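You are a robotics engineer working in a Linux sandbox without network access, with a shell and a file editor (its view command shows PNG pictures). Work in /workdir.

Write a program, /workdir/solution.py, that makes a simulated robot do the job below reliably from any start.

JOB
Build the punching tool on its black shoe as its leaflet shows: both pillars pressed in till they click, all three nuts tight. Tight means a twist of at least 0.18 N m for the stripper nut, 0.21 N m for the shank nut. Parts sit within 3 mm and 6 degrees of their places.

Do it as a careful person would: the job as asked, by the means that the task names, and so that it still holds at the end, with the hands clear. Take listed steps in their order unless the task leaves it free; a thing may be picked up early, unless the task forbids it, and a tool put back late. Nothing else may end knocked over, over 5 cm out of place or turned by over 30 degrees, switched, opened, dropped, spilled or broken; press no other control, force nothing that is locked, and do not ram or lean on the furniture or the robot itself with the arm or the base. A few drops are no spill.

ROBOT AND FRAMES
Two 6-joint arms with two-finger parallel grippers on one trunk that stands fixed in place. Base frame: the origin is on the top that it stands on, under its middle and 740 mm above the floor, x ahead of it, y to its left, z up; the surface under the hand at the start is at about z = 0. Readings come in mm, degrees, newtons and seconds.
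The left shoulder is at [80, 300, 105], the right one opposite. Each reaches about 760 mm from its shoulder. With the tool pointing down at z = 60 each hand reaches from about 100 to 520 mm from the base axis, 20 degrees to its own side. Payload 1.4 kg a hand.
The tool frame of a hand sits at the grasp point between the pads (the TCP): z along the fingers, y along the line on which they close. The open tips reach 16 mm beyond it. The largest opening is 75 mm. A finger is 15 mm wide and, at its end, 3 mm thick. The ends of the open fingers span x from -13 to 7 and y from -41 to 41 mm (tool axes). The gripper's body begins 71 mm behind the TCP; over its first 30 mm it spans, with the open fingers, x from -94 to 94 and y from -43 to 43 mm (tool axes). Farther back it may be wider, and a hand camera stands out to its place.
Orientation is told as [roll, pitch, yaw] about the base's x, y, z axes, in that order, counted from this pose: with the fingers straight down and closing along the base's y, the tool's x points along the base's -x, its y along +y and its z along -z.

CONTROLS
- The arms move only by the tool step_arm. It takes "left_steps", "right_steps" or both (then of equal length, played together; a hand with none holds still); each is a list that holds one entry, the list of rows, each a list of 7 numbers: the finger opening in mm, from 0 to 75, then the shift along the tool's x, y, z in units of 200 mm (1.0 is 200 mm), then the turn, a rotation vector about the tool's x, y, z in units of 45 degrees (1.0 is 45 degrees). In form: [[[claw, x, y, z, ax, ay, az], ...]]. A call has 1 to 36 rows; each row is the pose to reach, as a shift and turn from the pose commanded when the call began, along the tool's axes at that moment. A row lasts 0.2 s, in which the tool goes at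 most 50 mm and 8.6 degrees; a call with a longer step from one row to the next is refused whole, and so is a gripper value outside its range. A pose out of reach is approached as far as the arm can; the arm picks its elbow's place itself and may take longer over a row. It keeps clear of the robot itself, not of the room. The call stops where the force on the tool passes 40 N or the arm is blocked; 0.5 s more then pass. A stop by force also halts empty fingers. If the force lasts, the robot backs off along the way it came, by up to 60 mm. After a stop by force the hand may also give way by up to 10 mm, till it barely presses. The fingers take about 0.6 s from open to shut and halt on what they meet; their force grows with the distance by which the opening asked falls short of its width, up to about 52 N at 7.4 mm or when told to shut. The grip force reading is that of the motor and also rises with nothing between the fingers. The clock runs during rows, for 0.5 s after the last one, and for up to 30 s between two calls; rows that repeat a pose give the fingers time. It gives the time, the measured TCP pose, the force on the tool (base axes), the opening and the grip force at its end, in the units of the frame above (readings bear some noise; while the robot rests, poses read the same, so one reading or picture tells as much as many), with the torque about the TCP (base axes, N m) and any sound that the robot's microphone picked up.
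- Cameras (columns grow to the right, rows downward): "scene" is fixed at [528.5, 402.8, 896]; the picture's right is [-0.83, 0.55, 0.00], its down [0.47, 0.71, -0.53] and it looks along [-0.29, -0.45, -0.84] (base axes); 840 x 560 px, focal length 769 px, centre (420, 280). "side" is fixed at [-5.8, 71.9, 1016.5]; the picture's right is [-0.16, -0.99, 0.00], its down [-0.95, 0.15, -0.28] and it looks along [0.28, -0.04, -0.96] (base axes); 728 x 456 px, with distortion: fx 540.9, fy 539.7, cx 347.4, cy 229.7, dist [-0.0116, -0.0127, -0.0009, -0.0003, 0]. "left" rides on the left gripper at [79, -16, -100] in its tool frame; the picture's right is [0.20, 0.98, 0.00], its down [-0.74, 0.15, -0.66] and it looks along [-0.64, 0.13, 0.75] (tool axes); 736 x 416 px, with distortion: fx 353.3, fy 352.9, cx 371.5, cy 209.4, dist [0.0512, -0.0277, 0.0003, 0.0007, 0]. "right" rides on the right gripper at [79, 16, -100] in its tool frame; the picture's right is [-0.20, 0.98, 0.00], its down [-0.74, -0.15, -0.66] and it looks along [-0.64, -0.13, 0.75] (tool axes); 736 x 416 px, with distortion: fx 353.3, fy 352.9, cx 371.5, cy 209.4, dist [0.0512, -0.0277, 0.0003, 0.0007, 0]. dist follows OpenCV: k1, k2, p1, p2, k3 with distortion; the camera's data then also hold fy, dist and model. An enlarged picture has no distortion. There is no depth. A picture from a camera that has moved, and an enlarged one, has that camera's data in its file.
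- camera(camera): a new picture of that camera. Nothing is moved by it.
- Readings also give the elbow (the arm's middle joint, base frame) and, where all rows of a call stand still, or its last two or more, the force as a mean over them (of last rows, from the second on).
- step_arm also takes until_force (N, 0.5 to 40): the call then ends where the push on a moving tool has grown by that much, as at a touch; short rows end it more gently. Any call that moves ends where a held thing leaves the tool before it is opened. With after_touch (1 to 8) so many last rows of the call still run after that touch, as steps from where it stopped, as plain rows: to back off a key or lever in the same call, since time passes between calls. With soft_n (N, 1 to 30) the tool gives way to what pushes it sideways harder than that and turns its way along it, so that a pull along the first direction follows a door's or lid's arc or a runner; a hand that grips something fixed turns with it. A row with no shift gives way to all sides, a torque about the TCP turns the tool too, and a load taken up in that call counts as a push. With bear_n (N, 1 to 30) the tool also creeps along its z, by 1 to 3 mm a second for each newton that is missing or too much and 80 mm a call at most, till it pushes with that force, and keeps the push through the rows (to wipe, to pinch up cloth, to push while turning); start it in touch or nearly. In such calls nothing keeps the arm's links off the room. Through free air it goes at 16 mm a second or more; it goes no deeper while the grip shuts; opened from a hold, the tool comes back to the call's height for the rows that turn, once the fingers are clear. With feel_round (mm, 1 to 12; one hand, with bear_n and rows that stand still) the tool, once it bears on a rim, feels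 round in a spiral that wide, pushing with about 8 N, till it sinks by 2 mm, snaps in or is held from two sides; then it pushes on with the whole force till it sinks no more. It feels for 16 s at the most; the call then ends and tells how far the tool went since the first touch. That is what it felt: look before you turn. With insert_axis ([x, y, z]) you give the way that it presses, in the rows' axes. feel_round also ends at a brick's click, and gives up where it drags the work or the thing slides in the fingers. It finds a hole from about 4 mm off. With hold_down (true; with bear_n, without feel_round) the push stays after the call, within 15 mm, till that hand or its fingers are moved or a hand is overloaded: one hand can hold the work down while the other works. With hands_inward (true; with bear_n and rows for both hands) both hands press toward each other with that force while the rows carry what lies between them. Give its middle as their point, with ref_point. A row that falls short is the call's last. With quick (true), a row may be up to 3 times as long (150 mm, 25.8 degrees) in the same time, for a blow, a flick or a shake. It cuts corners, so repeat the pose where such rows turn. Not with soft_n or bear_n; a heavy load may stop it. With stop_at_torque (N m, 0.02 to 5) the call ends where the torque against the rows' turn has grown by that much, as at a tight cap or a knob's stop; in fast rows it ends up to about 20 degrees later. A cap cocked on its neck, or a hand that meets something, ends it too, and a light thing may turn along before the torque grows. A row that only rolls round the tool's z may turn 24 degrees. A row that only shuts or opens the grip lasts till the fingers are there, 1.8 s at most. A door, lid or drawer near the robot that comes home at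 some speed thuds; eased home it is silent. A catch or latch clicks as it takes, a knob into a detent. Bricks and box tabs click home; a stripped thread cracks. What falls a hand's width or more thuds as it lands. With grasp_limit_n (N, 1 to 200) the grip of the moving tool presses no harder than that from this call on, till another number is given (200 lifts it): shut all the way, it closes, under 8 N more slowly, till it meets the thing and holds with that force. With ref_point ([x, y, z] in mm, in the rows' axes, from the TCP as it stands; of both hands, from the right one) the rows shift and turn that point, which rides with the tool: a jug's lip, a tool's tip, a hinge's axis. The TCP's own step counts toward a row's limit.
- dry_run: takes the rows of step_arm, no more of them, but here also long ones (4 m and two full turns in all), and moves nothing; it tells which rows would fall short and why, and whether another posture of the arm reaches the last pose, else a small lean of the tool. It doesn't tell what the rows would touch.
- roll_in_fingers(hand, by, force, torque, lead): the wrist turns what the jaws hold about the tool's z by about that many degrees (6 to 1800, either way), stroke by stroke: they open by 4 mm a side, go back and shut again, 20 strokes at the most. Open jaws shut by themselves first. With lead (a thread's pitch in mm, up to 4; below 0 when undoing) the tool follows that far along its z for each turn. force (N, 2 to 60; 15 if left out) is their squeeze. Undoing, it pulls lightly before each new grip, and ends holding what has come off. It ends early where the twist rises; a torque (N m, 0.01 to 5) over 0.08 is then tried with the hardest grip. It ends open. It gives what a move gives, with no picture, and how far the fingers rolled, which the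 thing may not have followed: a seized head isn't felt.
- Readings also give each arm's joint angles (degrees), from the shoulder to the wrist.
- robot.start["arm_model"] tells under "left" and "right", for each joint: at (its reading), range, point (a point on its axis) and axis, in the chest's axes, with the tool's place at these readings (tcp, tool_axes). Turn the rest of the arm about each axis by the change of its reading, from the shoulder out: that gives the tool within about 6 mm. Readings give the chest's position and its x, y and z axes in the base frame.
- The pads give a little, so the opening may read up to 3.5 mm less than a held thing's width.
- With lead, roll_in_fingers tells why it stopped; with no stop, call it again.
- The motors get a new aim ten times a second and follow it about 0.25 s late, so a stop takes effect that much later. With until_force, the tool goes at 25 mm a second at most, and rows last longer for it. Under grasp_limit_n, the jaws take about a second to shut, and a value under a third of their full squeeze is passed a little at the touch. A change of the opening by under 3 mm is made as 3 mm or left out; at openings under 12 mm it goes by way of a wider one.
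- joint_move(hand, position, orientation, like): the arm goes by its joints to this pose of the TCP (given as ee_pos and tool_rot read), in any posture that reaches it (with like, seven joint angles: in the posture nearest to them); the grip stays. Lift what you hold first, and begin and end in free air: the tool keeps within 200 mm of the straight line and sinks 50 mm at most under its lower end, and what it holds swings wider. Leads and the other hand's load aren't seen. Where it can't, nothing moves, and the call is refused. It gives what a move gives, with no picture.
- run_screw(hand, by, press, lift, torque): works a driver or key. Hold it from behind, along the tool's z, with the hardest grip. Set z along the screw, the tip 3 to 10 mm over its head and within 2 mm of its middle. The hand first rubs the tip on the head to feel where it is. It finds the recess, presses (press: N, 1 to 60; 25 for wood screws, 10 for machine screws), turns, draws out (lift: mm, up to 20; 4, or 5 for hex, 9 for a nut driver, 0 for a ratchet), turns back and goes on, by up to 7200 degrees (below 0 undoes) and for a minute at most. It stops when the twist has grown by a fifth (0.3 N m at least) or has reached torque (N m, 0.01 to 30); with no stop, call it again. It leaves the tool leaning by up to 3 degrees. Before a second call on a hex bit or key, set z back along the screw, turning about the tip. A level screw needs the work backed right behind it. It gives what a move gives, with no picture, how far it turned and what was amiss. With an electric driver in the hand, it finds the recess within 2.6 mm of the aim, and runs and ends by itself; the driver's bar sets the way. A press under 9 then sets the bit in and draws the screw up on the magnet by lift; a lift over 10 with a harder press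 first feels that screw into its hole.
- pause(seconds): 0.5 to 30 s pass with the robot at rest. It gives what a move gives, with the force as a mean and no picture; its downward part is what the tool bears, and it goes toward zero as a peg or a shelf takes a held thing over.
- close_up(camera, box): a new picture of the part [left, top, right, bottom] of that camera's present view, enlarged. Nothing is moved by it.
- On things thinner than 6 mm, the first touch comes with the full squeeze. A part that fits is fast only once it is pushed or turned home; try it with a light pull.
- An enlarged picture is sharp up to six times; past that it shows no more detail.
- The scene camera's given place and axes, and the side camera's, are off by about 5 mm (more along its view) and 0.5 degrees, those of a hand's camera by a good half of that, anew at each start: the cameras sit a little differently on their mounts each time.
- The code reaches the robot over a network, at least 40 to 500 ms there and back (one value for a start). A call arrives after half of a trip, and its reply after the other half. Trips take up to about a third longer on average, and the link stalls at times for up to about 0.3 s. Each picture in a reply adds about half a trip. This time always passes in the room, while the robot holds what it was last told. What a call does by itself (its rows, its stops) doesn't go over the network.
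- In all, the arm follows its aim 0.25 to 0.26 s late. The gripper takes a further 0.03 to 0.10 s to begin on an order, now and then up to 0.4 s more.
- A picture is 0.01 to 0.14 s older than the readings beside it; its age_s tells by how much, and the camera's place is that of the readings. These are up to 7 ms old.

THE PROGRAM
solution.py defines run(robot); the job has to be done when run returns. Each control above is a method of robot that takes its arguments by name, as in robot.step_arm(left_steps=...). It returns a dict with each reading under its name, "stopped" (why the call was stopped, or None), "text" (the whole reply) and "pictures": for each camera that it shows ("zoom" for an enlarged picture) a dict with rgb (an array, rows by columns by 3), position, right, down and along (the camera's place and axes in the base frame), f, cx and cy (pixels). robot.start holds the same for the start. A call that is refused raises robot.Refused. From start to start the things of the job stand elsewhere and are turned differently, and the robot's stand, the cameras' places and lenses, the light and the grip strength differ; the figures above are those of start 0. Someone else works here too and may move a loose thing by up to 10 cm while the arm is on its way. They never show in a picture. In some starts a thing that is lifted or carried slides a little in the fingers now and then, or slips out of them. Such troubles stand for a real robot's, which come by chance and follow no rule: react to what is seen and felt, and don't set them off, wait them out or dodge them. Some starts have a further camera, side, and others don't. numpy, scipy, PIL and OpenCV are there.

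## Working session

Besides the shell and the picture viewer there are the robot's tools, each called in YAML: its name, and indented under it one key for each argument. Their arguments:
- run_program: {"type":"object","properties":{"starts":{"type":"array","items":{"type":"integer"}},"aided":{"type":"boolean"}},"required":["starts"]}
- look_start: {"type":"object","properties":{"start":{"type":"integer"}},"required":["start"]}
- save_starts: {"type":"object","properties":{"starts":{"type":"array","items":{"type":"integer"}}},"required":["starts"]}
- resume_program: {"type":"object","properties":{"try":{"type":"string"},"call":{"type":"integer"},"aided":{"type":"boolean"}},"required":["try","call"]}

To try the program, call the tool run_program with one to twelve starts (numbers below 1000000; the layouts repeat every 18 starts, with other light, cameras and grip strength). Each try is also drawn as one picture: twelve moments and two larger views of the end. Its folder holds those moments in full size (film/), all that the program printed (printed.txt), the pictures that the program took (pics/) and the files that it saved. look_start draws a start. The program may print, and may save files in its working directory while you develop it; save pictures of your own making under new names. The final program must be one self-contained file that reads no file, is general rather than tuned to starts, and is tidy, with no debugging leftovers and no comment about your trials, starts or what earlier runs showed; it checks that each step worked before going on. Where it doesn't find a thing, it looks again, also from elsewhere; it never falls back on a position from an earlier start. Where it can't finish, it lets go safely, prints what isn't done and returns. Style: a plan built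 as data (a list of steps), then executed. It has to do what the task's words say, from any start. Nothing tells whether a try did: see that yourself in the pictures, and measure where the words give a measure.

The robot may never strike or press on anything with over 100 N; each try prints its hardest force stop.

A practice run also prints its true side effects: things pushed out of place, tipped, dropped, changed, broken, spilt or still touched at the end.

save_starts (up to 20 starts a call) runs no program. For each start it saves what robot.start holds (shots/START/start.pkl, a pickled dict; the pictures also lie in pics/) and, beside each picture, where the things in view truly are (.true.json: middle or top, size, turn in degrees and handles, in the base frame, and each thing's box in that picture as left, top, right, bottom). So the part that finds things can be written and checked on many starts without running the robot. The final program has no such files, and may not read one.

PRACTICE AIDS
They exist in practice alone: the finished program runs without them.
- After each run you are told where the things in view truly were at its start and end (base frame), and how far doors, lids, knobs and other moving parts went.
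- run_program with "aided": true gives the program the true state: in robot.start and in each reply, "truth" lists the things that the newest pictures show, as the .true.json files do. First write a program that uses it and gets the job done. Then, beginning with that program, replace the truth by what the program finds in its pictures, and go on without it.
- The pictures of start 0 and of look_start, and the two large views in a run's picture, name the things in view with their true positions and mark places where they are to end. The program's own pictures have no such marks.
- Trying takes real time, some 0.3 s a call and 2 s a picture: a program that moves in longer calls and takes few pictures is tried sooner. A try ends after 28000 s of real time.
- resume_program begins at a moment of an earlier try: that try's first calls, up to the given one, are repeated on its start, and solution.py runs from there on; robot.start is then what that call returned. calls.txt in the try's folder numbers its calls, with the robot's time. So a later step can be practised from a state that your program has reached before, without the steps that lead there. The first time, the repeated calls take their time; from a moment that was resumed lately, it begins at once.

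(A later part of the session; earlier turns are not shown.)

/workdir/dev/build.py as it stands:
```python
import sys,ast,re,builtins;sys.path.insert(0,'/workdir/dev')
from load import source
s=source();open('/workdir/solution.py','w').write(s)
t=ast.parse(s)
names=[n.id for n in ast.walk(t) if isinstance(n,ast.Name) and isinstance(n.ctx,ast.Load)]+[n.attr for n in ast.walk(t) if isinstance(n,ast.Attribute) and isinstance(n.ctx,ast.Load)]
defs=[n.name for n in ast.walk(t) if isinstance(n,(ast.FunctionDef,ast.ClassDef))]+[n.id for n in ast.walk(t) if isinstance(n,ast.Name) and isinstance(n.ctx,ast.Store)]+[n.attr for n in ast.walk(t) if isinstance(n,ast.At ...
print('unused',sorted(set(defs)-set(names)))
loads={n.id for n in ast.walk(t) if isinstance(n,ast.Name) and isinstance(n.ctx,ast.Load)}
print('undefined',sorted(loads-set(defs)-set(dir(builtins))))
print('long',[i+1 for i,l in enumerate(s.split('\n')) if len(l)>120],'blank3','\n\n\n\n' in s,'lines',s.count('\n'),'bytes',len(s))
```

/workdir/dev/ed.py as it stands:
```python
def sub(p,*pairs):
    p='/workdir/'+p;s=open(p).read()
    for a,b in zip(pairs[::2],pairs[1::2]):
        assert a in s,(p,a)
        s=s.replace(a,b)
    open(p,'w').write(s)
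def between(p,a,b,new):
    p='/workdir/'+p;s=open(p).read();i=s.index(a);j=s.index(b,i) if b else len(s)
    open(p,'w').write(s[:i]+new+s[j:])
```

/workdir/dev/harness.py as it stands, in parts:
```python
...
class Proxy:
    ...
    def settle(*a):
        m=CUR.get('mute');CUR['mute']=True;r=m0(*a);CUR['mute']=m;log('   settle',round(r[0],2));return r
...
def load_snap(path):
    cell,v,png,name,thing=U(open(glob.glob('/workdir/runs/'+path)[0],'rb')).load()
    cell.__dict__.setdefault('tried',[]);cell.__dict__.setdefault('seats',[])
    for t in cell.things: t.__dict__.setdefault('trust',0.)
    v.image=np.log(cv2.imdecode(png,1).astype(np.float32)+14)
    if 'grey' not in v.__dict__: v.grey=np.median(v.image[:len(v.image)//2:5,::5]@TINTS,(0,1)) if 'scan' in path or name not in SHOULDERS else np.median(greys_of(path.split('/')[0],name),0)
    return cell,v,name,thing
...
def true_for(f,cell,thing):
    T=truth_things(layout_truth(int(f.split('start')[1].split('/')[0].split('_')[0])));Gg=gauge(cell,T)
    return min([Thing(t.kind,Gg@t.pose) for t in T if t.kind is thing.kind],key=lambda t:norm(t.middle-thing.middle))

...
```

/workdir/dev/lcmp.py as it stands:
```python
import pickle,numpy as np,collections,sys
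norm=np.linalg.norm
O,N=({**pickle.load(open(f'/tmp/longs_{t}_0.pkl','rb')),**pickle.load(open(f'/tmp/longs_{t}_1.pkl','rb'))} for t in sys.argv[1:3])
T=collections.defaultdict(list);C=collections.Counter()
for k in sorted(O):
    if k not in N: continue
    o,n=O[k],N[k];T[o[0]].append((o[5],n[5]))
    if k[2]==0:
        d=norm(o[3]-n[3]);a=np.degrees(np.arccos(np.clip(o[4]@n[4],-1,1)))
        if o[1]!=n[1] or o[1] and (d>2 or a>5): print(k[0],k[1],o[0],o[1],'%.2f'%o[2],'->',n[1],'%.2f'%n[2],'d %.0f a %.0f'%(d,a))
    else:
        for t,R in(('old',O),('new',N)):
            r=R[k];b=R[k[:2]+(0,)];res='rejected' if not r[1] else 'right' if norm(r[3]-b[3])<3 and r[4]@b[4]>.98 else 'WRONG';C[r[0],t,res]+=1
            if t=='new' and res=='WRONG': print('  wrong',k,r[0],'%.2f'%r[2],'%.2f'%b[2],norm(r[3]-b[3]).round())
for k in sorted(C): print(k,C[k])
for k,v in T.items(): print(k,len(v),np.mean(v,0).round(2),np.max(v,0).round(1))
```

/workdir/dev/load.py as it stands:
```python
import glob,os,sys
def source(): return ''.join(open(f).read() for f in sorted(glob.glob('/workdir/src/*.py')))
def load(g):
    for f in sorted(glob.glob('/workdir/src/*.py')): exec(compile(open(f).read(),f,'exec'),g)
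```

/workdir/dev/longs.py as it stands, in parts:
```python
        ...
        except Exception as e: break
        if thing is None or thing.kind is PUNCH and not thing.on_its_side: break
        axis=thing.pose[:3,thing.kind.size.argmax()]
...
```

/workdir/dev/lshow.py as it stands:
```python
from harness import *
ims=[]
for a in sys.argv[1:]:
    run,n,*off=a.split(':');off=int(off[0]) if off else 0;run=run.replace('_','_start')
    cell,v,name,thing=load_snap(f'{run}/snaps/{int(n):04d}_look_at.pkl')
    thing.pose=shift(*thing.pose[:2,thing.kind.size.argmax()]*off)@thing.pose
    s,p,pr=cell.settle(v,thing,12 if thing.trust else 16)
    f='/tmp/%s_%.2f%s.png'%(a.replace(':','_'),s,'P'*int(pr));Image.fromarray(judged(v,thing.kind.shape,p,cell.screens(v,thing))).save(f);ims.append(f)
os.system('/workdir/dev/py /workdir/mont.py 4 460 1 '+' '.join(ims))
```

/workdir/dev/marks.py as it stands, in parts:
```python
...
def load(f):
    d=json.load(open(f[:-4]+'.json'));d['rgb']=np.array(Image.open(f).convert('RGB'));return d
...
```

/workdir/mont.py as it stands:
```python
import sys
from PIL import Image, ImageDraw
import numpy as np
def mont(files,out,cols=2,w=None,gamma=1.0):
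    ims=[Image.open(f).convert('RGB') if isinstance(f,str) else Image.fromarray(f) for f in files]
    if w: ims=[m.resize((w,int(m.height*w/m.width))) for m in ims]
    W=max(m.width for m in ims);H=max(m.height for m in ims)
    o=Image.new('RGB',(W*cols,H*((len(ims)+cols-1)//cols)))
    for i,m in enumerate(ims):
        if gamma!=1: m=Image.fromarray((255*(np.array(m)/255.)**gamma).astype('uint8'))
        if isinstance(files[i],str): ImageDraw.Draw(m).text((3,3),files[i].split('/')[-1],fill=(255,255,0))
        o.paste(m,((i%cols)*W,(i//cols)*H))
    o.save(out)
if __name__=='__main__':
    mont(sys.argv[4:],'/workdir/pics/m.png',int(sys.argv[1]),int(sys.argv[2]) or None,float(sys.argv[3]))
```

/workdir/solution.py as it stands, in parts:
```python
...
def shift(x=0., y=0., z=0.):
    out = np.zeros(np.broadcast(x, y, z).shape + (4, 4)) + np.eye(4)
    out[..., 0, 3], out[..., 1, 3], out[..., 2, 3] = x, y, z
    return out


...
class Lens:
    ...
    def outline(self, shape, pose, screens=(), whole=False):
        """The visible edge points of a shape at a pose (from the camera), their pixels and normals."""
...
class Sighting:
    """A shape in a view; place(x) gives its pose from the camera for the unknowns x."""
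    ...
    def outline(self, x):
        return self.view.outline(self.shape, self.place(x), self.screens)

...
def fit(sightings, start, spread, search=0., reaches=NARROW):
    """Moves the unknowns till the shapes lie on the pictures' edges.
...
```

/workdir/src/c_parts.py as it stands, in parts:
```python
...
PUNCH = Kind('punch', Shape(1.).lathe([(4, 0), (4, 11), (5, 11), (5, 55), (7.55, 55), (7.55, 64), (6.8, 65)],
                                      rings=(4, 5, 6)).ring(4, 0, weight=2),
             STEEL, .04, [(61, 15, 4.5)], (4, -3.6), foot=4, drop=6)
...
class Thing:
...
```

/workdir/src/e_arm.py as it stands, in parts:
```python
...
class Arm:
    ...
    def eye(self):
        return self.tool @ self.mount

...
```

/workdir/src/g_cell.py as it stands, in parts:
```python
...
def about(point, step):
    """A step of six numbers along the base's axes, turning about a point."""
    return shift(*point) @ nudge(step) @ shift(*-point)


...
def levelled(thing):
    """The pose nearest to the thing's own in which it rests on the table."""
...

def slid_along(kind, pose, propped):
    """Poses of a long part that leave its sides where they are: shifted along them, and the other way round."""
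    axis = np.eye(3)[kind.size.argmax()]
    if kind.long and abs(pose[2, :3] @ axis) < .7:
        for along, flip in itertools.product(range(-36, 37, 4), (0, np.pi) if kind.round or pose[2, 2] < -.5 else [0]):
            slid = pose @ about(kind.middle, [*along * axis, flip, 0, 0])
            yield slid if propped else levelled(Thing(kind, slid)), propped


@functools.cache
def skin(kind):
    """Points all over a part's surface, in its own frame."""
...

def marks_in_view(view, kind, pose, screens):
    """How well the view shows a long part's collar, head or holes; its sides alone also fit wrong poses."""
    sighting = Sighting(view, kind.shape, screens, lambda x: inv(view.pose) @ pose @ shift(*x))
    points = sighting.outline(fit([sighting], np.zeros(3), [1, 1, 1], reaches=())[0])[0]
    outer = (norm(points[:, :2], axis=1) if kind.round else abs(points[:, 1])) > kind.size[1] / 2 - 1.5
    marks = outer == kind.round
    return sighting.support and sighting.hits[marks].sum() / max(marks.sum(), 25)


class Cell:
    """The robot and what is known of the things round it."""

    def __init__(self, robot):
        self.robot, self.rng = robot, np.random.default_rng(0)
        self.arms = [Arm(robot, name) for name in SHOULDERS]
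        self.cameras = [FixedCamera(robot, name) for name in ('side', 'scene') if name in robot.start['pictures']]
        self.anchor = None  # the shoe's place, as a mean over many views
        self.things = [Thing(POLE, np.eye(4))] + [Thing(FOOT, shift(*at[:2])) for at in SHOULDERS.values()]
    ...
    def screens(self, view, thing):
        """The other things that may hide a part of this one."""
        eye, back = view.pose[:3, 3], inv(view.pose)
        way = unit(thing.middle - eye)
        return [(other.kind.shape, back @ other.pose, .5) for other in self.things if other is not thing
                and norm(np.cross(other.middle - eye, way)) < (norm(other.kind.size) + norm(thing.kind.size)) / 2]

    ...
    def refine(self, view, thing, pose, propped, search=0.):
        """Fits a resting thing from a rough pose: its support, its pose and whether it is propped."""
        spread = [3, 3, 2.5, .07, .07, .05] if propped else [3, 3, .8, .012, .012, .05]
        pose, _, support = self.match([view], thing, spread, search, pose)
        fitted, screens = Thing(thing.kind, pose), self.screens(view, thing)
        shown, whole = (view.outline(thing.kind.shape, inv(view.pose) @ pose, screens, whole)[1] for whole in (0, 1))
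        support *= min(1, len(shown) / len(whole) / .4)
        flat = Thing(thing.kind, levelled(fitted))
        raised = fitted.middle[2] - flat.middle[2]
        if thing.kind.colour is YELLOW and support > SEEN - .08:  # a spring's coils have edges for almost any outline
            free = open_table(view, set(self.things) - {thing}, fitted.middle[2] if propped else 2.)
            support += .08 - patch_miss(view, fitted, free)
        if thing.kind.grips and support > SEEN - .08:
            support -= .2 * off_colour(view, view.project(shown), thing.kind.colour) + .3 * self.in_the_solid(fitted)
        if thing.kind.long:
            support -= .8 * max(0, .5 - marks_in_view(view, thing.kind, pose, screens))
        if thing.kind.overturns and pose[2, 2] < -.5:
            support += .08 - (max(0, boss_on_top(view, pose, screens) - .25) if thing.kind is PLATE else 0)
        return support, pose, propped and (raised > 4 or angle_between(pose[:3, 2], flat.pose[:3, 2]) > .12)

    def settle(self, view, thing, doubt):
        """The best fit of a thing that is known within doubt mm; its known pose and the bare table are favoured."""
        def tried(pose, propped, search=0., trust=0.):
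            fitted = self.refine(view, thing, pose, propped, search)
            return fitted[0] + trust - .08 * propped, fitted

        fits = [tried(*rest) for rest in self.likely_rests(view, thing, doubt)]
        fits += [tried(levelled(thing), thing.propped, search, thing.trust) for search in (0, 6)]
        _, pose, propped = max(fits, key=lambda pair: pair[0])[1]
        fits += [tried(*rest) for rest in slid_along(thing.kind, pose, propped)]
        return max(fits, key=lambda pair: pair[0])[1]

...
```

```bash
cd /workdir; ps aux | grep longs | head -4; for i in $(seq 56); do [ -f /tmp/longs_new_0.pkl -a -f /tmp/longs_new_1.pkl ] && break; sleep 10; done; cat /tmp/l0.txt /tmp/l1.txt; dev/py /workdir/dev/lcmp.py old new
```

```text
455
483
040_start58 509 punch True 0.56 -> True 0.69 d 1 a 173
040_start59 106 stripper bar True 0.54 -> True 0.61 d 16 a 0
040_start59 557 punch plate True 0.62 -> True 0.63 d 28 a 0
040_start60 116 pillar True 0.64 -> True 0.85 d 4 a 0
043_start76 200 stripper bar True 0.67 -> True 0.70 d 32 a 0
043_start76 902 punch plate True 0.59 -> True 0.62 d 20 a 0
043_start76 911 punch plate True 0.62 -> True 0.62 d 15 a 0
043_start76 937 punch plate True 0.58 -> True 0.62 d 22 a 0
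043_start81 126 pillar True 0.80 -> True 0.74 d 13 a 172
048_start66 121 pillar True 0.63 -> False 0.40 d 10 a 0
048_start70 437 pillar True 0.81 -> False 0.54 d 7 a 172
  wrong ('053_start92', 109, -24) punch plate 0.79 0.55 19.0
053_start92 207 stripper bar True 0.56 -> True 0.57 d 29 a 0
  wrong ('053_start95', 462, -24) pillar 0.67 0.77 8.0
  wrong ('054_start102', 107, -24) punch plate 0.73 0.73 28.0
  wrong ('054_start108', 189, -24) pillar 0.72 0.90 22.0
056_start120 121 stripper bar True 0.54 -> True 0.62 d 8 a 0
056_start120 451 pillar True 0.72 -> True 0.69 d 8 a 172
056_start120 537 pillar True 0.74 -> True 0.74 d 13 a 172
056_start120 794 punch plate False 0.50 -> True 0.56 d 26 a 0
056_start120 842 punch plate True 0.63 -> True 0.63 d 2 a 0
056_start120 848 punch plate False 0.36 -> True 0.59 d 37 a 1
056_start120 925 punch plate True 0.67 -> True 0.73 d 26 a 0
  wrong ('056_start122', 158, -24) pillar 0.67 0.94 10.0
056_start122 163 pillar False 0.49 -> True 0.64 d 0 a 1
056_start122 1096 pillar True 0.75 -> False 0.39 d 0 a 0
056_start125 653 punch plate True 0.60 -> True 0.61 d 10 a 0
  wrong ('056_start128', 112, -24) punch plate 0.58 0.58 5.0
056_start128 112 punch plate True 0.55 -> True 0.58 d 16 a 0
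056_start128 127 stripper bar True 0.68 -> True 0.69 d 30 a 1
056_start128 1456 pillar True 0.89 -> True 0.85 d 10 a 171
056_start128 1465 pillar True 0.83 -> True 0.92 d 14 a 172
056_start128 1470 pillar True 0.90 -> True 0.93 d 4 a 5
056_start128 1475 pillar True 0.88 -> True 0.93 d 15 a 172
  wrong ('056_start133', 163, 24) pillar 0.57 0.59 4.0
056_start133 393 pillar True 0.65 -> True 0.66 d 4 a 1
056_start133 681 stripper bar False 0.54 -> True 0.67 d 29 a 2
056_start133 684 stripper bar False 0.50 -> True 0.71 d 28 a 1
056_start133 725 stripper bar False 0.39 -> True 0.64 d 31 a 4
056_start133 794 stripper bar False 0.42 -> True 0.83 d 35 a 10
056_start133 797 stripper bar False 0.42 -> True 0.70 d 35 a 3
056_start133 905 stripper bar False 0.58 -> True 0.78 d 30 a 9
056_start133 908 stripper bar False 0.50 -> True 0.64 d 31 a 2
056_start133 911 stripper bar False 0.49 -> True 0.66 d 29 a 1
056_start133 914 stripper bar False 0.51 -> True 0.80 d 30 a 1
056_start133 1035 stripper bar False 0.43 -> True 0.62 d 35 a 2
056_start133 1038 stripper bar False 0.44 -> True 0.61 d 29 a 4
056_start133 1121 stripper bar False 0.53 -> True 0.64 d 30 a 2
056_start133 1124 stripper bar False 0.47 -> True 0.62 d 28 a 2
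  wrong ('057_start121', 743, -24) punch 0.76 0.87 17.0
057_start122 171 pillar True 0.65 -> True 0.81 d 4 a 0
  wrong ('057_start122', 452, 24) pillar 0.59 0.82 9.0
057_start123 622 punch plate True 0.61 -> True 0.75 d 4 a 2
057_start124 126 pillar True 0.84 -> False 0.44 d 0 a 0
  wrong ('057_start125', 433, 24) pillar 0.59 0.84 10.0
  wrong ('057_start128', 444, 24) pillar 0.59 0.78 5.0
  wrong ('057_start133', 484, 24) pillar 0.84 0.58 4.0
  wrong ('057_start144', 128, 24) pillar 0.71 0.91 20.0
  wrong ('057_start144', 224, 24) punch plate 0.54 0.65 18.0
059_start124 192 pillar True 0.70 -> False 0.40 d 13 a 172
('pillar', 'new', 'WRONG') 9
('pillar', 'new', 'rejected') 22
('pillar', 'new', 'right') 47
('pillar', 'old', 'WRONG') 38
('pillar', 'old', 'rejected') 34
('pillar', 'old', 'right') 6
('punch', 'new', 'WRONG') 1
('punch', 'new', 'right') 3
('punch', 'old', 'WRONG') 2
('punch', 'old', 'rejected') 2
('punch plate', 'new', 'WRONG') 4
('punch plate', 'new', 'right') 38
('punch plate', 'old', 'WRONG') 31
('punch plate', 'old', 'right') 11
('stripper bar', 'new', 'right') 23
('stripper bar', 'old', 'WRONG') 17
('stripper bar', 'old', 'rejected') 1
('stripper bar', 'old', 'right') 5
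punch plate 213 [0.95 3.45] [ 5.1 14.3]
stripper bar 177 [0.35 1.66] [0.9 3.2]
pillar 486 [0.86 4.43] [2.6 7.3]
punch 57 [0.42 2.91] [1.3 5.8]
```

```bash
cd /workdir; ps aux | grep "[l]ongs.py" | cut -c1-90; for i in 0 1; do cp /tmp/longs_new_$i.pkl /tmp/longs_mid_$i.pkl; done; for i in $(seq 56); do ps aux | grep -q "[l]ongs.py new" || break; sleep 10; done; ls -la /tmp/longs_*; dev/py /workdir/dev/lcmp.py old new | grep -v "056_start133 .* stripper"
```

```text
-rw-r--r-- 1 agent agent 65829 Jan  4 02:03 /tmp/longs_mid_0.pkl
-rw-r--r-- 1 agent agent 69905 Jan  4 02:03 /tmp/longs_mid_1.pkl
-rw-r--r-- 1 agent agent 65234 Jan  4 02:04 /tmp/longs_new_0.pkl
-rw-r--r-- 1 agent agent 69615 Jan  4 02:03 /tmp/longs_new_1.pkl
-rw-r--r-- 1 agent agent 65973 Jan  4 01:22 /tmp/longs_old_0.pkl
-rw-r--r-- 1 agent agent 69465 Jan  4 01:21 /tmp/longs_old_1.pkl
040_start58 509 punch True 0.56 -> True 0.68 d 1 a 173
040_start60 116 pillar True 0.64 -> True 0.85 d 4 a 0
043_start81 126 pillar True 0.80 -> True 0.74 d 13 a 172
048_start66 121 pillar True 0.63 -> False 0.40 d 10 a 0
048_start70 437 pillar True 0.81 -> False 0.54 d 7 a 172
053_start92 109 punch plate True 0.55 -> False 0.48 d 0 a 0
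  wrong ('053_start92', 207, 24) stripper bar 0.57 0.56 31.0
  wrong ('053_start95', 462, -24) pillar 0.67 0.77 8.0
  wrong ('054_start108', 189, -24) pillar 0.72 0.90 22.0
056_start120 451 pillar True 0.72 -> True 0.69 d 8 a 172
056_start120 537 pillar True 0.74 -> True 0.74 d 13 a 172
056_start120 836 punch plate True 0.61 -> False 0.48 d 0 a 0
056_start120 839 punch plate True 0.55 -> False 0.39 d 0 a 0
056_start120 848 punch plate False 0.36 -> True 0.54 d 37 a 1
056_start120 857 punch plate True 0.74 -> False 0.54 d 0 a 0
056_start120 925 punch plate True 0.67 -> False 0.53 d 25 a 0
056_start120 934 punch plate True 0.57 -> False 0.41 d 0 a 0
056_start120 938 punch plate True 0.75 -> False 0.50 d 32 a 0
  wrong ('056_start121', 285, -24) stripper bar 0.61 0.90 13.0
  wrong ('056_start122', 158, -24) pillar 0.67 0.94 10.0
056_start122 163 pillar False 0.49 -> True 0.64 d 0 a 1
056_start122 1096 pillar True 0.75 -> False 0.39 d 0 a 0
056_start125 112 punch plate True 0.54 -> False 0.53 d 0 a 0
056_start128 112 punch plate True 0.55 -> False 0.49 d 0 a 0
056_start128 1456 pillar True 0.89 -> True 0.85 d 10 a 171
056_start128 1465 pillar True 0.83 -> True 0.92 d 14 a 172
056_start128 1470 pillar True 0.90 -> True 0.93 d 4 a 5
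056_start128 1475 pillar True 0.88 -> True 0.93 d 15 a 172
  wrong ('056_start133', 163, 24) pillar 0.57 0.59 4.0
056_start133 393 pillar True 0.65 -> True 0.66 d 4 a 1
  wrong ('057_start121', 743, -24) punch 0.76 0.87 17.0
057_start122 171 pillar True 0.65 -> True 0.81 d 4 a 0
  wrong ('057_start122', 452, 24) pillar 0.59 0.82 9.0
057_start123 622 punch plate True 0.61 -> True 0.74 d 4 a 2
057_start124 126 pillar True 0.84 -> False 0.44 d 0 a 0
  wrong ('057_start125', 433, 24) pillar 0.59 0.84 10.0
057_start128 174 stripper bar True 0.53 -> True 0.56 d 5 a 0
  wrong ('057_start128', 444, 24) pillar 0.59 0.78 5.0
  wrong ('057_start133', 484, 24) pillar 0.84 0.58 4.0
  wrong ('057_start144', 128, 24) pillar 0.71 0.91 20.0
059_start124 192 pillar True 0.70 -> False 0.40 d 13 a 172
('pillar', 'new', 'WRONG') 9
('pillar', 'new', 'rejected') 22
('pillar', 'new', 'right') 47
('pillar', 'old', 'WRONG') 38
('pillar', 'old', 'rejected') 34
('pillar', 'old', 'right') 6
('punch', 'new', 'WRONG') 1
('punch', 'new', 'right') 3
('punch', 'old', 'WRONG') 2
('punch', 'old', 'rejected') 2
('punch plate', 'new', 'right') 37
('punch plate', 'old', 'WRONG') 29
('punch plate', 'old', 'right') 8
('stripper bar', 'new', 'WRONG') 2
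('stripper bar', 'new', 'right') 21
('stripper bar', 'old', 'WRONG') 17
('stripper bar', 'old', 'rejected') 1
('stripper bar', 'old', 'right') 5
punch plate 208 [0.95 3.65] [ 5.1 11.5]
stripper bar 177 [0.35 1.95] [0.9 3.7]
pillar 486 [0.86 4.46] [2.6 7.6]
punch 57 [0.42 3.45] [1.3 6.9]
```

```bash
cd /workdir; ps aux | grep "[l]ongs.py" | wc -l; sed -i "s/f='\/tmp\/%s_%.2f%s.png'%(a.replace(':','_'),s,'P'\*int(pr))/f='\/tmp\/%s_%.2f%s_m%.2f.png'%(a.replace(':','_'),s,'P'*int(pr),marks_in_view(v,thing.kind,p,cell.screens(v,thing)))/" dev/lshow.py; dev/py /workdir/dev/lshow.py 056_120:{836,839,848,857,934,938} 056_125:112 057_128:174 040_58:509 057_121:743:-24 053_95:462:-24 054_108:189:-24 057_144:128:24 057_122:452:24 056_121:285:-24 053_92:207:24
```

```text
0
```

View /workdir/pics/m.png

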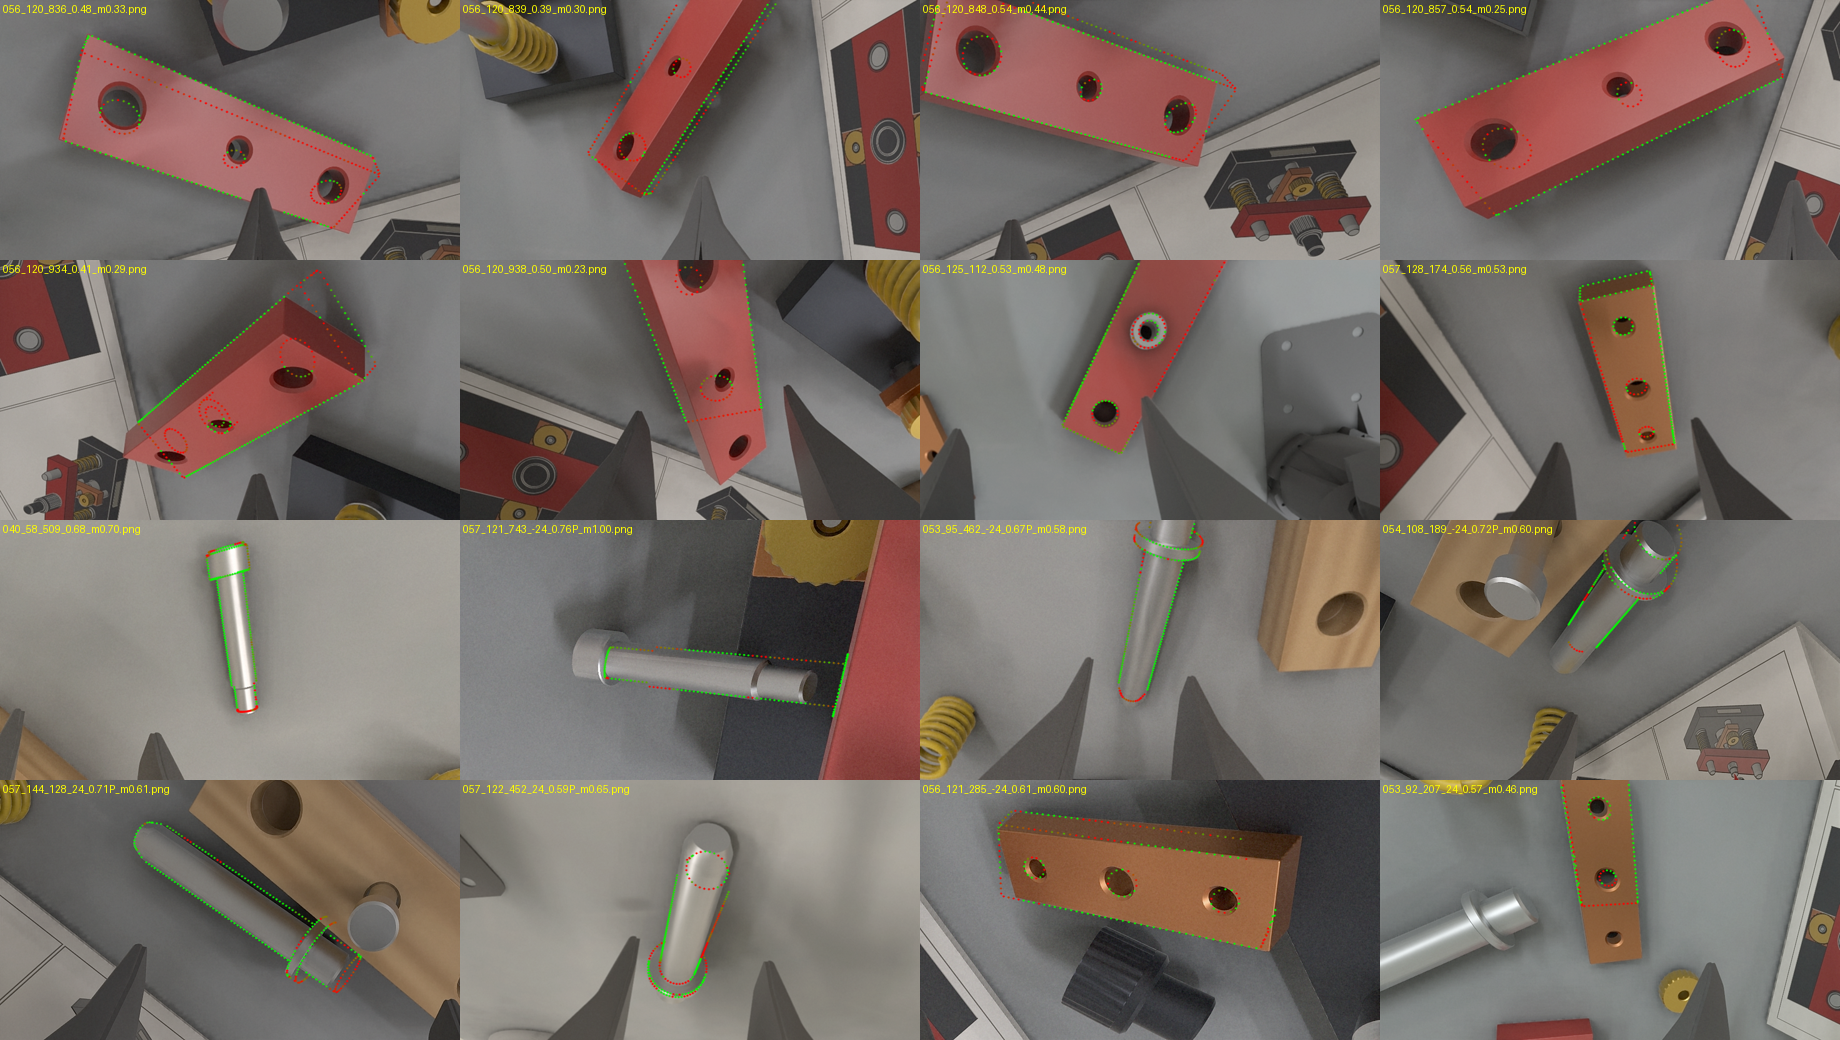

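```bash
cd /workdir; cat > /tmp/e.py <<'E'
from ed import *
between('src/g_cell.py','def slid_along','@functools.cache\ndef skin','''def slid_along(kind, pose, propped):
    """Poses of a long part that leave its sides where they are: shifted along them, and the other way round."""
    axis = np.eye(3)[kind.size.argmax()]
    for along, flip in itertools.product(range(-36, 37, 4), (0, np.pi)):
        slid = pose @ about(kind.middle, [*along * axis, flip, 0, 0])
        if kind.long and (abs(slid[2, 2]) < .7 if kind.round else slid[2, 2] > .7):
            yield slid if propped else levelled(Thing(kind, slid))


''')
sub('src/g_cell.py','''        if thing.kind.long:
            support -= .8 * max(0, .5 - marks_in_view(view, thing.kind, pose, screens))
''','''        if thing.kind.long and (thing.kind.round or pose[2, 2] > .7):
            support -= .8 * max(0, (.5 if thing.kind.round else .38) - marks_in_view(view, thing.kind, pose, screens))
''','''        _, pose, propped = max(fits, key=lambda pair: pair[0])[1]
        fits += [tried(*rest) for rest in slid_along(thing.kind, pose, propped)]
''','''        leaders = {propped: pose for _, (_, pose, propped) in sorted(fits, key=lambda pair: pair[0])}
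        fits += [tried(slid, propped, trust=-.08)
                 for propped, pose in leaders.items() for slid in slid_along(thing.kind, pose, propped)]
''')
E
dev/py /tmp/e.py; rm -f /tmp/longs_new*; sed -i 's/if thing is None or thing.kind is PUNCH and not thing.on_its_side: break/if thing is None: break/' dev/longs.py; (dev/py /workdir/dev/longs.py new 0 > /tmp/l0.txt 2>&1 &); dev/py /workdir/dev/r167.py; (dev/py /workdir/dev/longs.py new 1 > /tmp/l1.txt 2>&1 &); sleep 480
```

```text
[325.   192.    10.92]
163 free fit 0.69090694 [ -6.74   9.09 -10.92  -0.02   0.01   0.  ] (np.float32(0.5368256), np.int64(55))
  true 0 -> 0.69 d 0 a 0 False collar 0.54 55
  true 10 -> 0.69 d 0 a 0 False collar 0.54 55
  true 20 -> 0.69 d 0 a 0 False collar 0.54 55
  true 30 -> 0.69 d 0 a 0 False collar 0.54 55
  true 40 -> 0.69 d 0 a 0 False collar 0.54 55
  rev 0 -> 0.69 d 0 a 0 False collar 0.54 55
  rev 10 -> 0.69 d 0 a 0 False collar 0.54 55
  rev 20 -> 0.69 d 0 a 0 False collar 0.54 55
  rev 30 -> 0.69 d 0 a 0 False collar 0.54 55
  rev 40 -> 0.69 d 0 a 0 False collar 0.54 55
435 free fit 0.84507376 [ 4.9  -7.9  -4.13 -0.02  0.05 -0.  ] (np.float32(0.8213691), np.int64(81))
  true 0 -> 0.84 d 0 a 0 False collar 0.82 81
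  true 10 -> 0.84 d 0 a 0 False collar 0.81 81
  true 20 -> 0.84 d 0 a 0 False collar 0.82 81
  rev 0 -> 0.84 d 0 a 0 False collar 0.82 81
  rev 10 -> 0.84 d 0 a 0 False collar 0.81 81
  rev 20 -> 0.84 d 0 a 0 False collar 0.82 81
```

```bash
cd /workdir; for i in $(seq 56); do [ -f /tmp/longs_new_0.pkl -a -f /tmp/longs_new_1.pkl ] && break; sleep 10; done; cat /tmp/l0.txt /tmp/l1.txt
```

```text
(no output)
```

```bash
cd /workdir; for i in $(seq 56); do [ -f /tmp/longs_new_0.pkl -a -f /tmp/longs_new_1.pkl ] && break; sleep 10; done; cat >> dev/lcmp.py <<'E'
print('upright punches',sorted((round(n[2],2),n[1],k[0][-3:],k[1]) for k,n in N.items() if k not in O and n[0]=='punch' and not k[2])[:25],sum(k not in O and n[0]=='punch' for k,n in N.items()))
E
dev/py /workdir/dev/lcmp.py old new | grep -v "056_start133 .* stripper"
```

```text
040_start58 509 punch True 0.56 -> True 0.68 d 1 a 173
040_start60 116 pillar True 0.64 -> True 0.85 d 4 a 0
043_start81 126 pillar True 0.80 -> True 0.74 d 13 a 172
048_start66 121 pillar True 0.63 -> False 0.40 d 10 a 0
048_start70 437 pillar True 0.81 -> False 0.54 d 7 a 172
  wrong ('053_start91', 174, -24) stripper bar 0.80 0.84 32.0
  wrong ('053_start92', 109, -24) punch plate 0.76 0.55 13.0
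  wrong ('053_start92', 207, 24) stripper bar 0.60 0.56 31.0
  wrong ('053_start95', 487, 24) pillar 0.80 0.82 4.0
  wrong ('054_start100', 555, -24) punch plate 0.61 0.68 10.0
  wrong ('054_start105', 118, 24) pillar 0.60 0.65 15.0
  wrong ('054_start109', 188, -24) stripper bar 0.80 0.85 31.0
056_start120 451 pillar True 0.72 -> True 0.69 d 8 a 172
056_start120 537 pillar True 0.74 -> True 0.74 d 13 a 172
056_start120 934 punch plate True 0.57 -> False 0.50 d 0 a 0
  wrong ('056_start122', 158, -24) pillar 0.67 0.94 10.0
056_start122 163 pillar False 0.49 -> True 0.64 d 0 a 1
  wrong ('056_start122', 1053, 24) punch plate 0.76 0.83 17.0
056_start122 1096 pillar True 0.75 -> False 0.39 d 0 a 0
  wrong ('056_start124', 261, -24) stripper bar 0.79 0.86 30.0
056_start128 1456 pillar True 0.89 -> True 0.85 d 10 a 171
056_start128 1465 pillar True 0.83 -> True 0.92 d 14 a 172
056_start128 1470 pillar True 0.90 -> True 0.93 d 4 a 5
056_start128 1475 pillar True 0.88 -> True 0.93 d 15 a 172
  wrong ('056_start133', 163, 24) pillar 0.57 0.59 4.0
  wrong ('057_start121', 743, -24) punch 0.72 0.86 16.0
057_start122 171 pillar True 0.65 -> True 0.81 d 4 a 0
057_start124 126 pillar True 0.84 -> False 0.44 d 0 a 0
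  wrong ('057_start133', 484, 24) pillar 0.84 0.57 4.0
059_start124 192 pillar True 0.70 -> False 0.30 d 0 a 0
('pillar', 'new', 'WRONG') 5
('pillar', 'new', 'rejected') 10
('pillar', 'new', 'right') 63
('pillar', 'old', 'WRONG') 38
('pillar', 'old', 'rejected') 34
('pillar', 'old', 'right') 6
('punch', 'new', 'WRONG') 1
('punch', 'new', 'right') 3
('punch', 'old', 'WRONG') 2
('punch', 'old', 'rejected') 2
('punch plate', 'new', 'WRONG') 3
('punch plate', 'new', 'rejected') 2
('punch plate', 'new', 'right') 37
('punch plate', 'old', 'WRONG') 31
('punch plate', 'old', 'right') 11
('stripper bar', 'new', 'WRONG') 4
('stripper bar', 'new', 'rejected') 1
('stripper bar', 'new', 'right') 18
('stripper bar', 'old', 'WRONG') 17
('stripper bar', 'old', 'rejected') 1
('stripper bar', 'old', 'right') 5
punch plate 213 [0.95 1.93] [5.1 6.6]
stripper bar 177 [0.35 1.11] [0.9 2.6]
pillar 486 [0.86 3.64] [2.6 5.2]
punch 57 [0.42 2.03] [1.3 4.8]
upright punches [(-0.21, False, 't75', 178), (-0.17, False, 't97', 652), (-0.13, False, 't75', 223), (-0.13, False, 't79', 176), (-0.13, False, 't97', 646), (-0.09, False, 't97', 649), (-0.08, False, '111', 173), (-0.08, False, 't97', 159), (-0.07, False, 't79', 173), (-0.05, False, 't79', 355), (-0.04, False, 't75', 159), (-0.01, False, '120', 1095), (-0.0, False, '111', 170), (0.0, False, 't97', 164), (0.01, False, 't75', 156), (0.04, False, 't75', 151), (0.04, False, 't75', 181), (0.05, False, 't79', 349), (0.06, False, '122', 617), (0.08, False, 't79', 156), (0.09, False, 't79', 352), (0.1, False, 't64', 637), (0.11, False, '144', 658), (0.12, False, 't79', 361), (0.13, False, '111', 159)] 181
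```

```bash
cd /workdir; cat > /tmp/p.py <<'E'
from harness import *
N={**pickle.load(open('/tmp/longs_new_0.pkl','rb')),**pickle.load(open('/tmp/longs_new_1.pkl','rb'))};M=[];m0=marks_in_view
for k,n in sorted(N.items()):
    if n[0]=='punch' and not k[2] and n[2]>.2 and n[4][2]>.7:
        cell,v,name,thing=load_snap(f'{k[0]}/snaps/{k[1]:04d}_look_at.pkl')
        G['marks_in_view']=lambda *a:1
        s,p,pr=cell.settle(v,thing,12 if thing.trust else 16);m=m0(v,PUNCH,p,cell.screens(v,thing));d=norm(true_for(k[0]+'/',cell,thing).middle-Thing(PUNCH,p).middle)
        if d<8: M.append(m)
        if abs(s-n[2])>.005 and s>.42: print(k,'old %.2f new %.2f marks %.2f d %.0f'%(s,n[2],m,d),n[1])
print(np.sort(M))
E
dev/py /tmp/p.py
```

```text
[0.71 0.75 0.75 0.75 0.77 0.78 0.8  0.8  0.82 0.82 0.82 0.82 0.83 0.83 0.84 0.84 0.84 0.84 0.84 0.85 0.85 0.85 0.86 0.86 0.86 0.86 0.86 0.86 0.86 0.87 0.87 0.87 0.87 0.87 0.87 0.87 0.87 0.87 0.87
 0.87 0.88 0.88 0.88 0.88 0.88 0.88 0.88 0.88 0.88 0.88 0.88 0.88 0.88 0.88 0.88 0.88 0.88 0.88 0.88 0.88 0.88 0.89 0.89 0.89 0.89 0.89 0.89 0.89 0.89 0.89 0.89 0.89 0.89 0.9  0.9  0.9  0.9  0.9
 0.9  0.9  0.9  0.9  0.9  0.91 0.91 0.91 0.91 0.91 0.91 0.91 0.91 0.91 0.91 0.91 0.91 0.91 0.91 0.91 0.91 0.92 0.92 0.92 0.92 0.93 0.93 0.93 0.93 0.94 0.94 0.95 0.95]
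```

```bash
cd /workdir; cat > /tmp/e.py <<'E'
from ed import *
between('src/g_cell.py','def marks_in_view','class Cell:','''def marks_missed(view, thing, pose, screens):
    """By how much the view fails to show a long part's collar, head or holes; its sides alone also fit wrong poses.

    Only where the part has been seen before may these marks be hidden.
    """
    kind, known = thing.kind, thing.trust > 0 and norm(pose[:3, 3] - thing.pose[:3, 3]) < 8
    sighting = Sighting(view, kind.shape, screens, lambda x: inv(view.pose) @ pose @ shift(*x))
    points = sighting.outline(fit([sighting], np.zeros(3), [1, 1, 1], reaches=())[0])[0]
    outer = (norm(points[:, :2], axis=1) if kind.round else abs(points[:, 1])) > kind.size[1] / 2 - 1.5
    hits = sighting.hits[outer == kind.round] if sighting.support else []
    return max(0, (.5 if kind.round else .38) - np.mean([*hits] + [.5 * known] * (25 - len(hits))))


''')
sub('src/g_cell.py','''.8 * max(0, (.5 if thing.kind.round else .38) - marks_in_view(view, thing.kind, pose, screens))''','''.8 * marks_missed(view, thing, pose, screens)''')
sub('dev/lshow.py','marks_in_view(v,thing.kind,','marks_missed(v,thing,')
E
dev/py /tmp/e.py; dev/py /workdir/dev/r167.py | cut -c1-40 | paste - - - -; dev/py /workdir/dev/lshow.py 048_70:437 048_66:121 056_122:1096 057_124:126 059_124:192 057_133:489 056_128:1456 056_128:1475 043_81:126 056_120:451 056_128:112 053_92:207; dev/py /workdir/dev/build.py; diff keep/v075.py solution.py
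```

```text
[325.   192.    10.92]	163 free fit 0.69090694 [ -6.74   9.09 -	  true 0 -> 0.69 d 0 a 0 False collar 0.	  true 10 -> 0.69 d 0 a 0 False collar 0
  true 20 -> 0.69 d 0 a 0 False collar 0	  true 30 -> 0.69 d 0 a 0 False collar 0	  true 40 -> 0.69 d 0 a 0 False collar 0	  rev 0 -> 0.69 d 0 a 0 False collar 0.5
  rev 10 -> 0.69 d 0 a 0 False collar 0.	  rev 20 -> 0.69 d 0 a 0 False collar 0.	  rev 30 -> 0.69 d 0 a 0 False collar 0.	  rev 40 -> 0.69 d 0 a 0 False collar 0.
435 free fit 0.84507376 [ 4.9  -7.9  -4.	  true 0 -> 0.84 d 0 a 0 False collar 0.	  true 10 -> 0.84 d 0 a 0 False collar 0	  true 20 -> 0.84 d 0 a 0 False collar 0
  rev 0 -> 0.84 d 0 a 0 False collar 0.8	  rev 10 -> 0.84 d 0 a 0 False collar 0.	  rev 20 -> 0.84 d 0 a 0 False collar 0.	
unused ['_']
undefined ['trouble']
long [] blank3 False lines 2489 bytes 125705
359a360
>         self.long = bool(grips) and self.size.max() > 55
1045a1047,1055
> def slid_along(kind, pose, propped):
>     """Poses of a long part that leave its sides where they are: shifted along them, and the other way round."""
>     axis = np.eye(3)[kind.size.argmax()]
>     for along, flip in itertools.product(range(-36, 37, 4), (0, np.pi)):
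>         slid = pose @ about(kind.middle, [*along * axis, flip, 0, 0])
>         if kind.long and (abs(slid[2, 2]) < .7 if kind.round else slid[2, 2] > .7):
>             yield slid if propped else levelled(Thing(kind, slid))
> 
> 
1134a1145,1157
> def marks_missed(view, thing, pose, screens):
>     """By how much the view fails to show a long part's collar, head or holes; its sides alone also fit wrong poses.
> 
>     Only where the part has been seen before may these marks be hidden.
>     """
>     kind, known = thing.kind, thing.trust > 0 and norm(pose[:3, 3] - thing.pose[:3, 3]) < 8
>     sighting = Sighting(view, kind.shape, screens, lambda x: inv(view.pose) @ pose @ shift(*x))
>     points = sighting.outline(fit([sighting], np.zeros(3), [1, 1, 1], reaches=())[0])[0]
>     outer = (norm(points[:, :2], axis=1) if kind.round else abs(points[:, 1])) > kind.size[1] / 2 - 1.5
>     hits = sighting.hits[outer == kind.round] if sighting.support else []
>     return max(0, (.5 if kind.round else .38) - np.mean([*hits] + [.5 * known] * (25 - len(hits))))
> 
> 
1313a1337,1338
>         if thing.kind.long and (thing.kind.round or pose[2, 2] > .7):
>             support -= .8 * marks_missed(view, thing, pose, screens)
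1320,1323c1345,1354
<         fits = [(self.refine(view, thing, *rest), -.08 * rest[1]) for rest in self.likely_rests(view, thing, doubt)]
<         fits += [(self.refine(view, thing, levelled(thing), thing.propped, search), thing.trust - .08 * thing.propped)
<                  for search in (0, 6)]
<         return max(fits, key=lambda pair: pair[0][0] + pair[1])[0]
---
>         def tried(pose, propped, search=0., trust=0.):
>             fitted = self.refine(view, thing, pose, propped, search)
>             return fitted[0] + trust - .08 * propped, fitted
> 
>         fits = [tried(*rest) for rest in self.likely_rests(view, thing, doubt)]
>         fits += [tried(levelled(thing), thing.propped, search, thing.trust) for search in (0, 6)]
>         leaders = {propped: pose for _, (_, pose, propped) in sorted(fits, key=lambda pair: pair[0])}
>         fits += [tried(slid, propped, trust=-.08)
>                  for propped, pose in leaders.items() for slid in slid_along(thing.kind, pose, propped)]
>         return max(fits, key=lambda pair: pair[0])[1]
```

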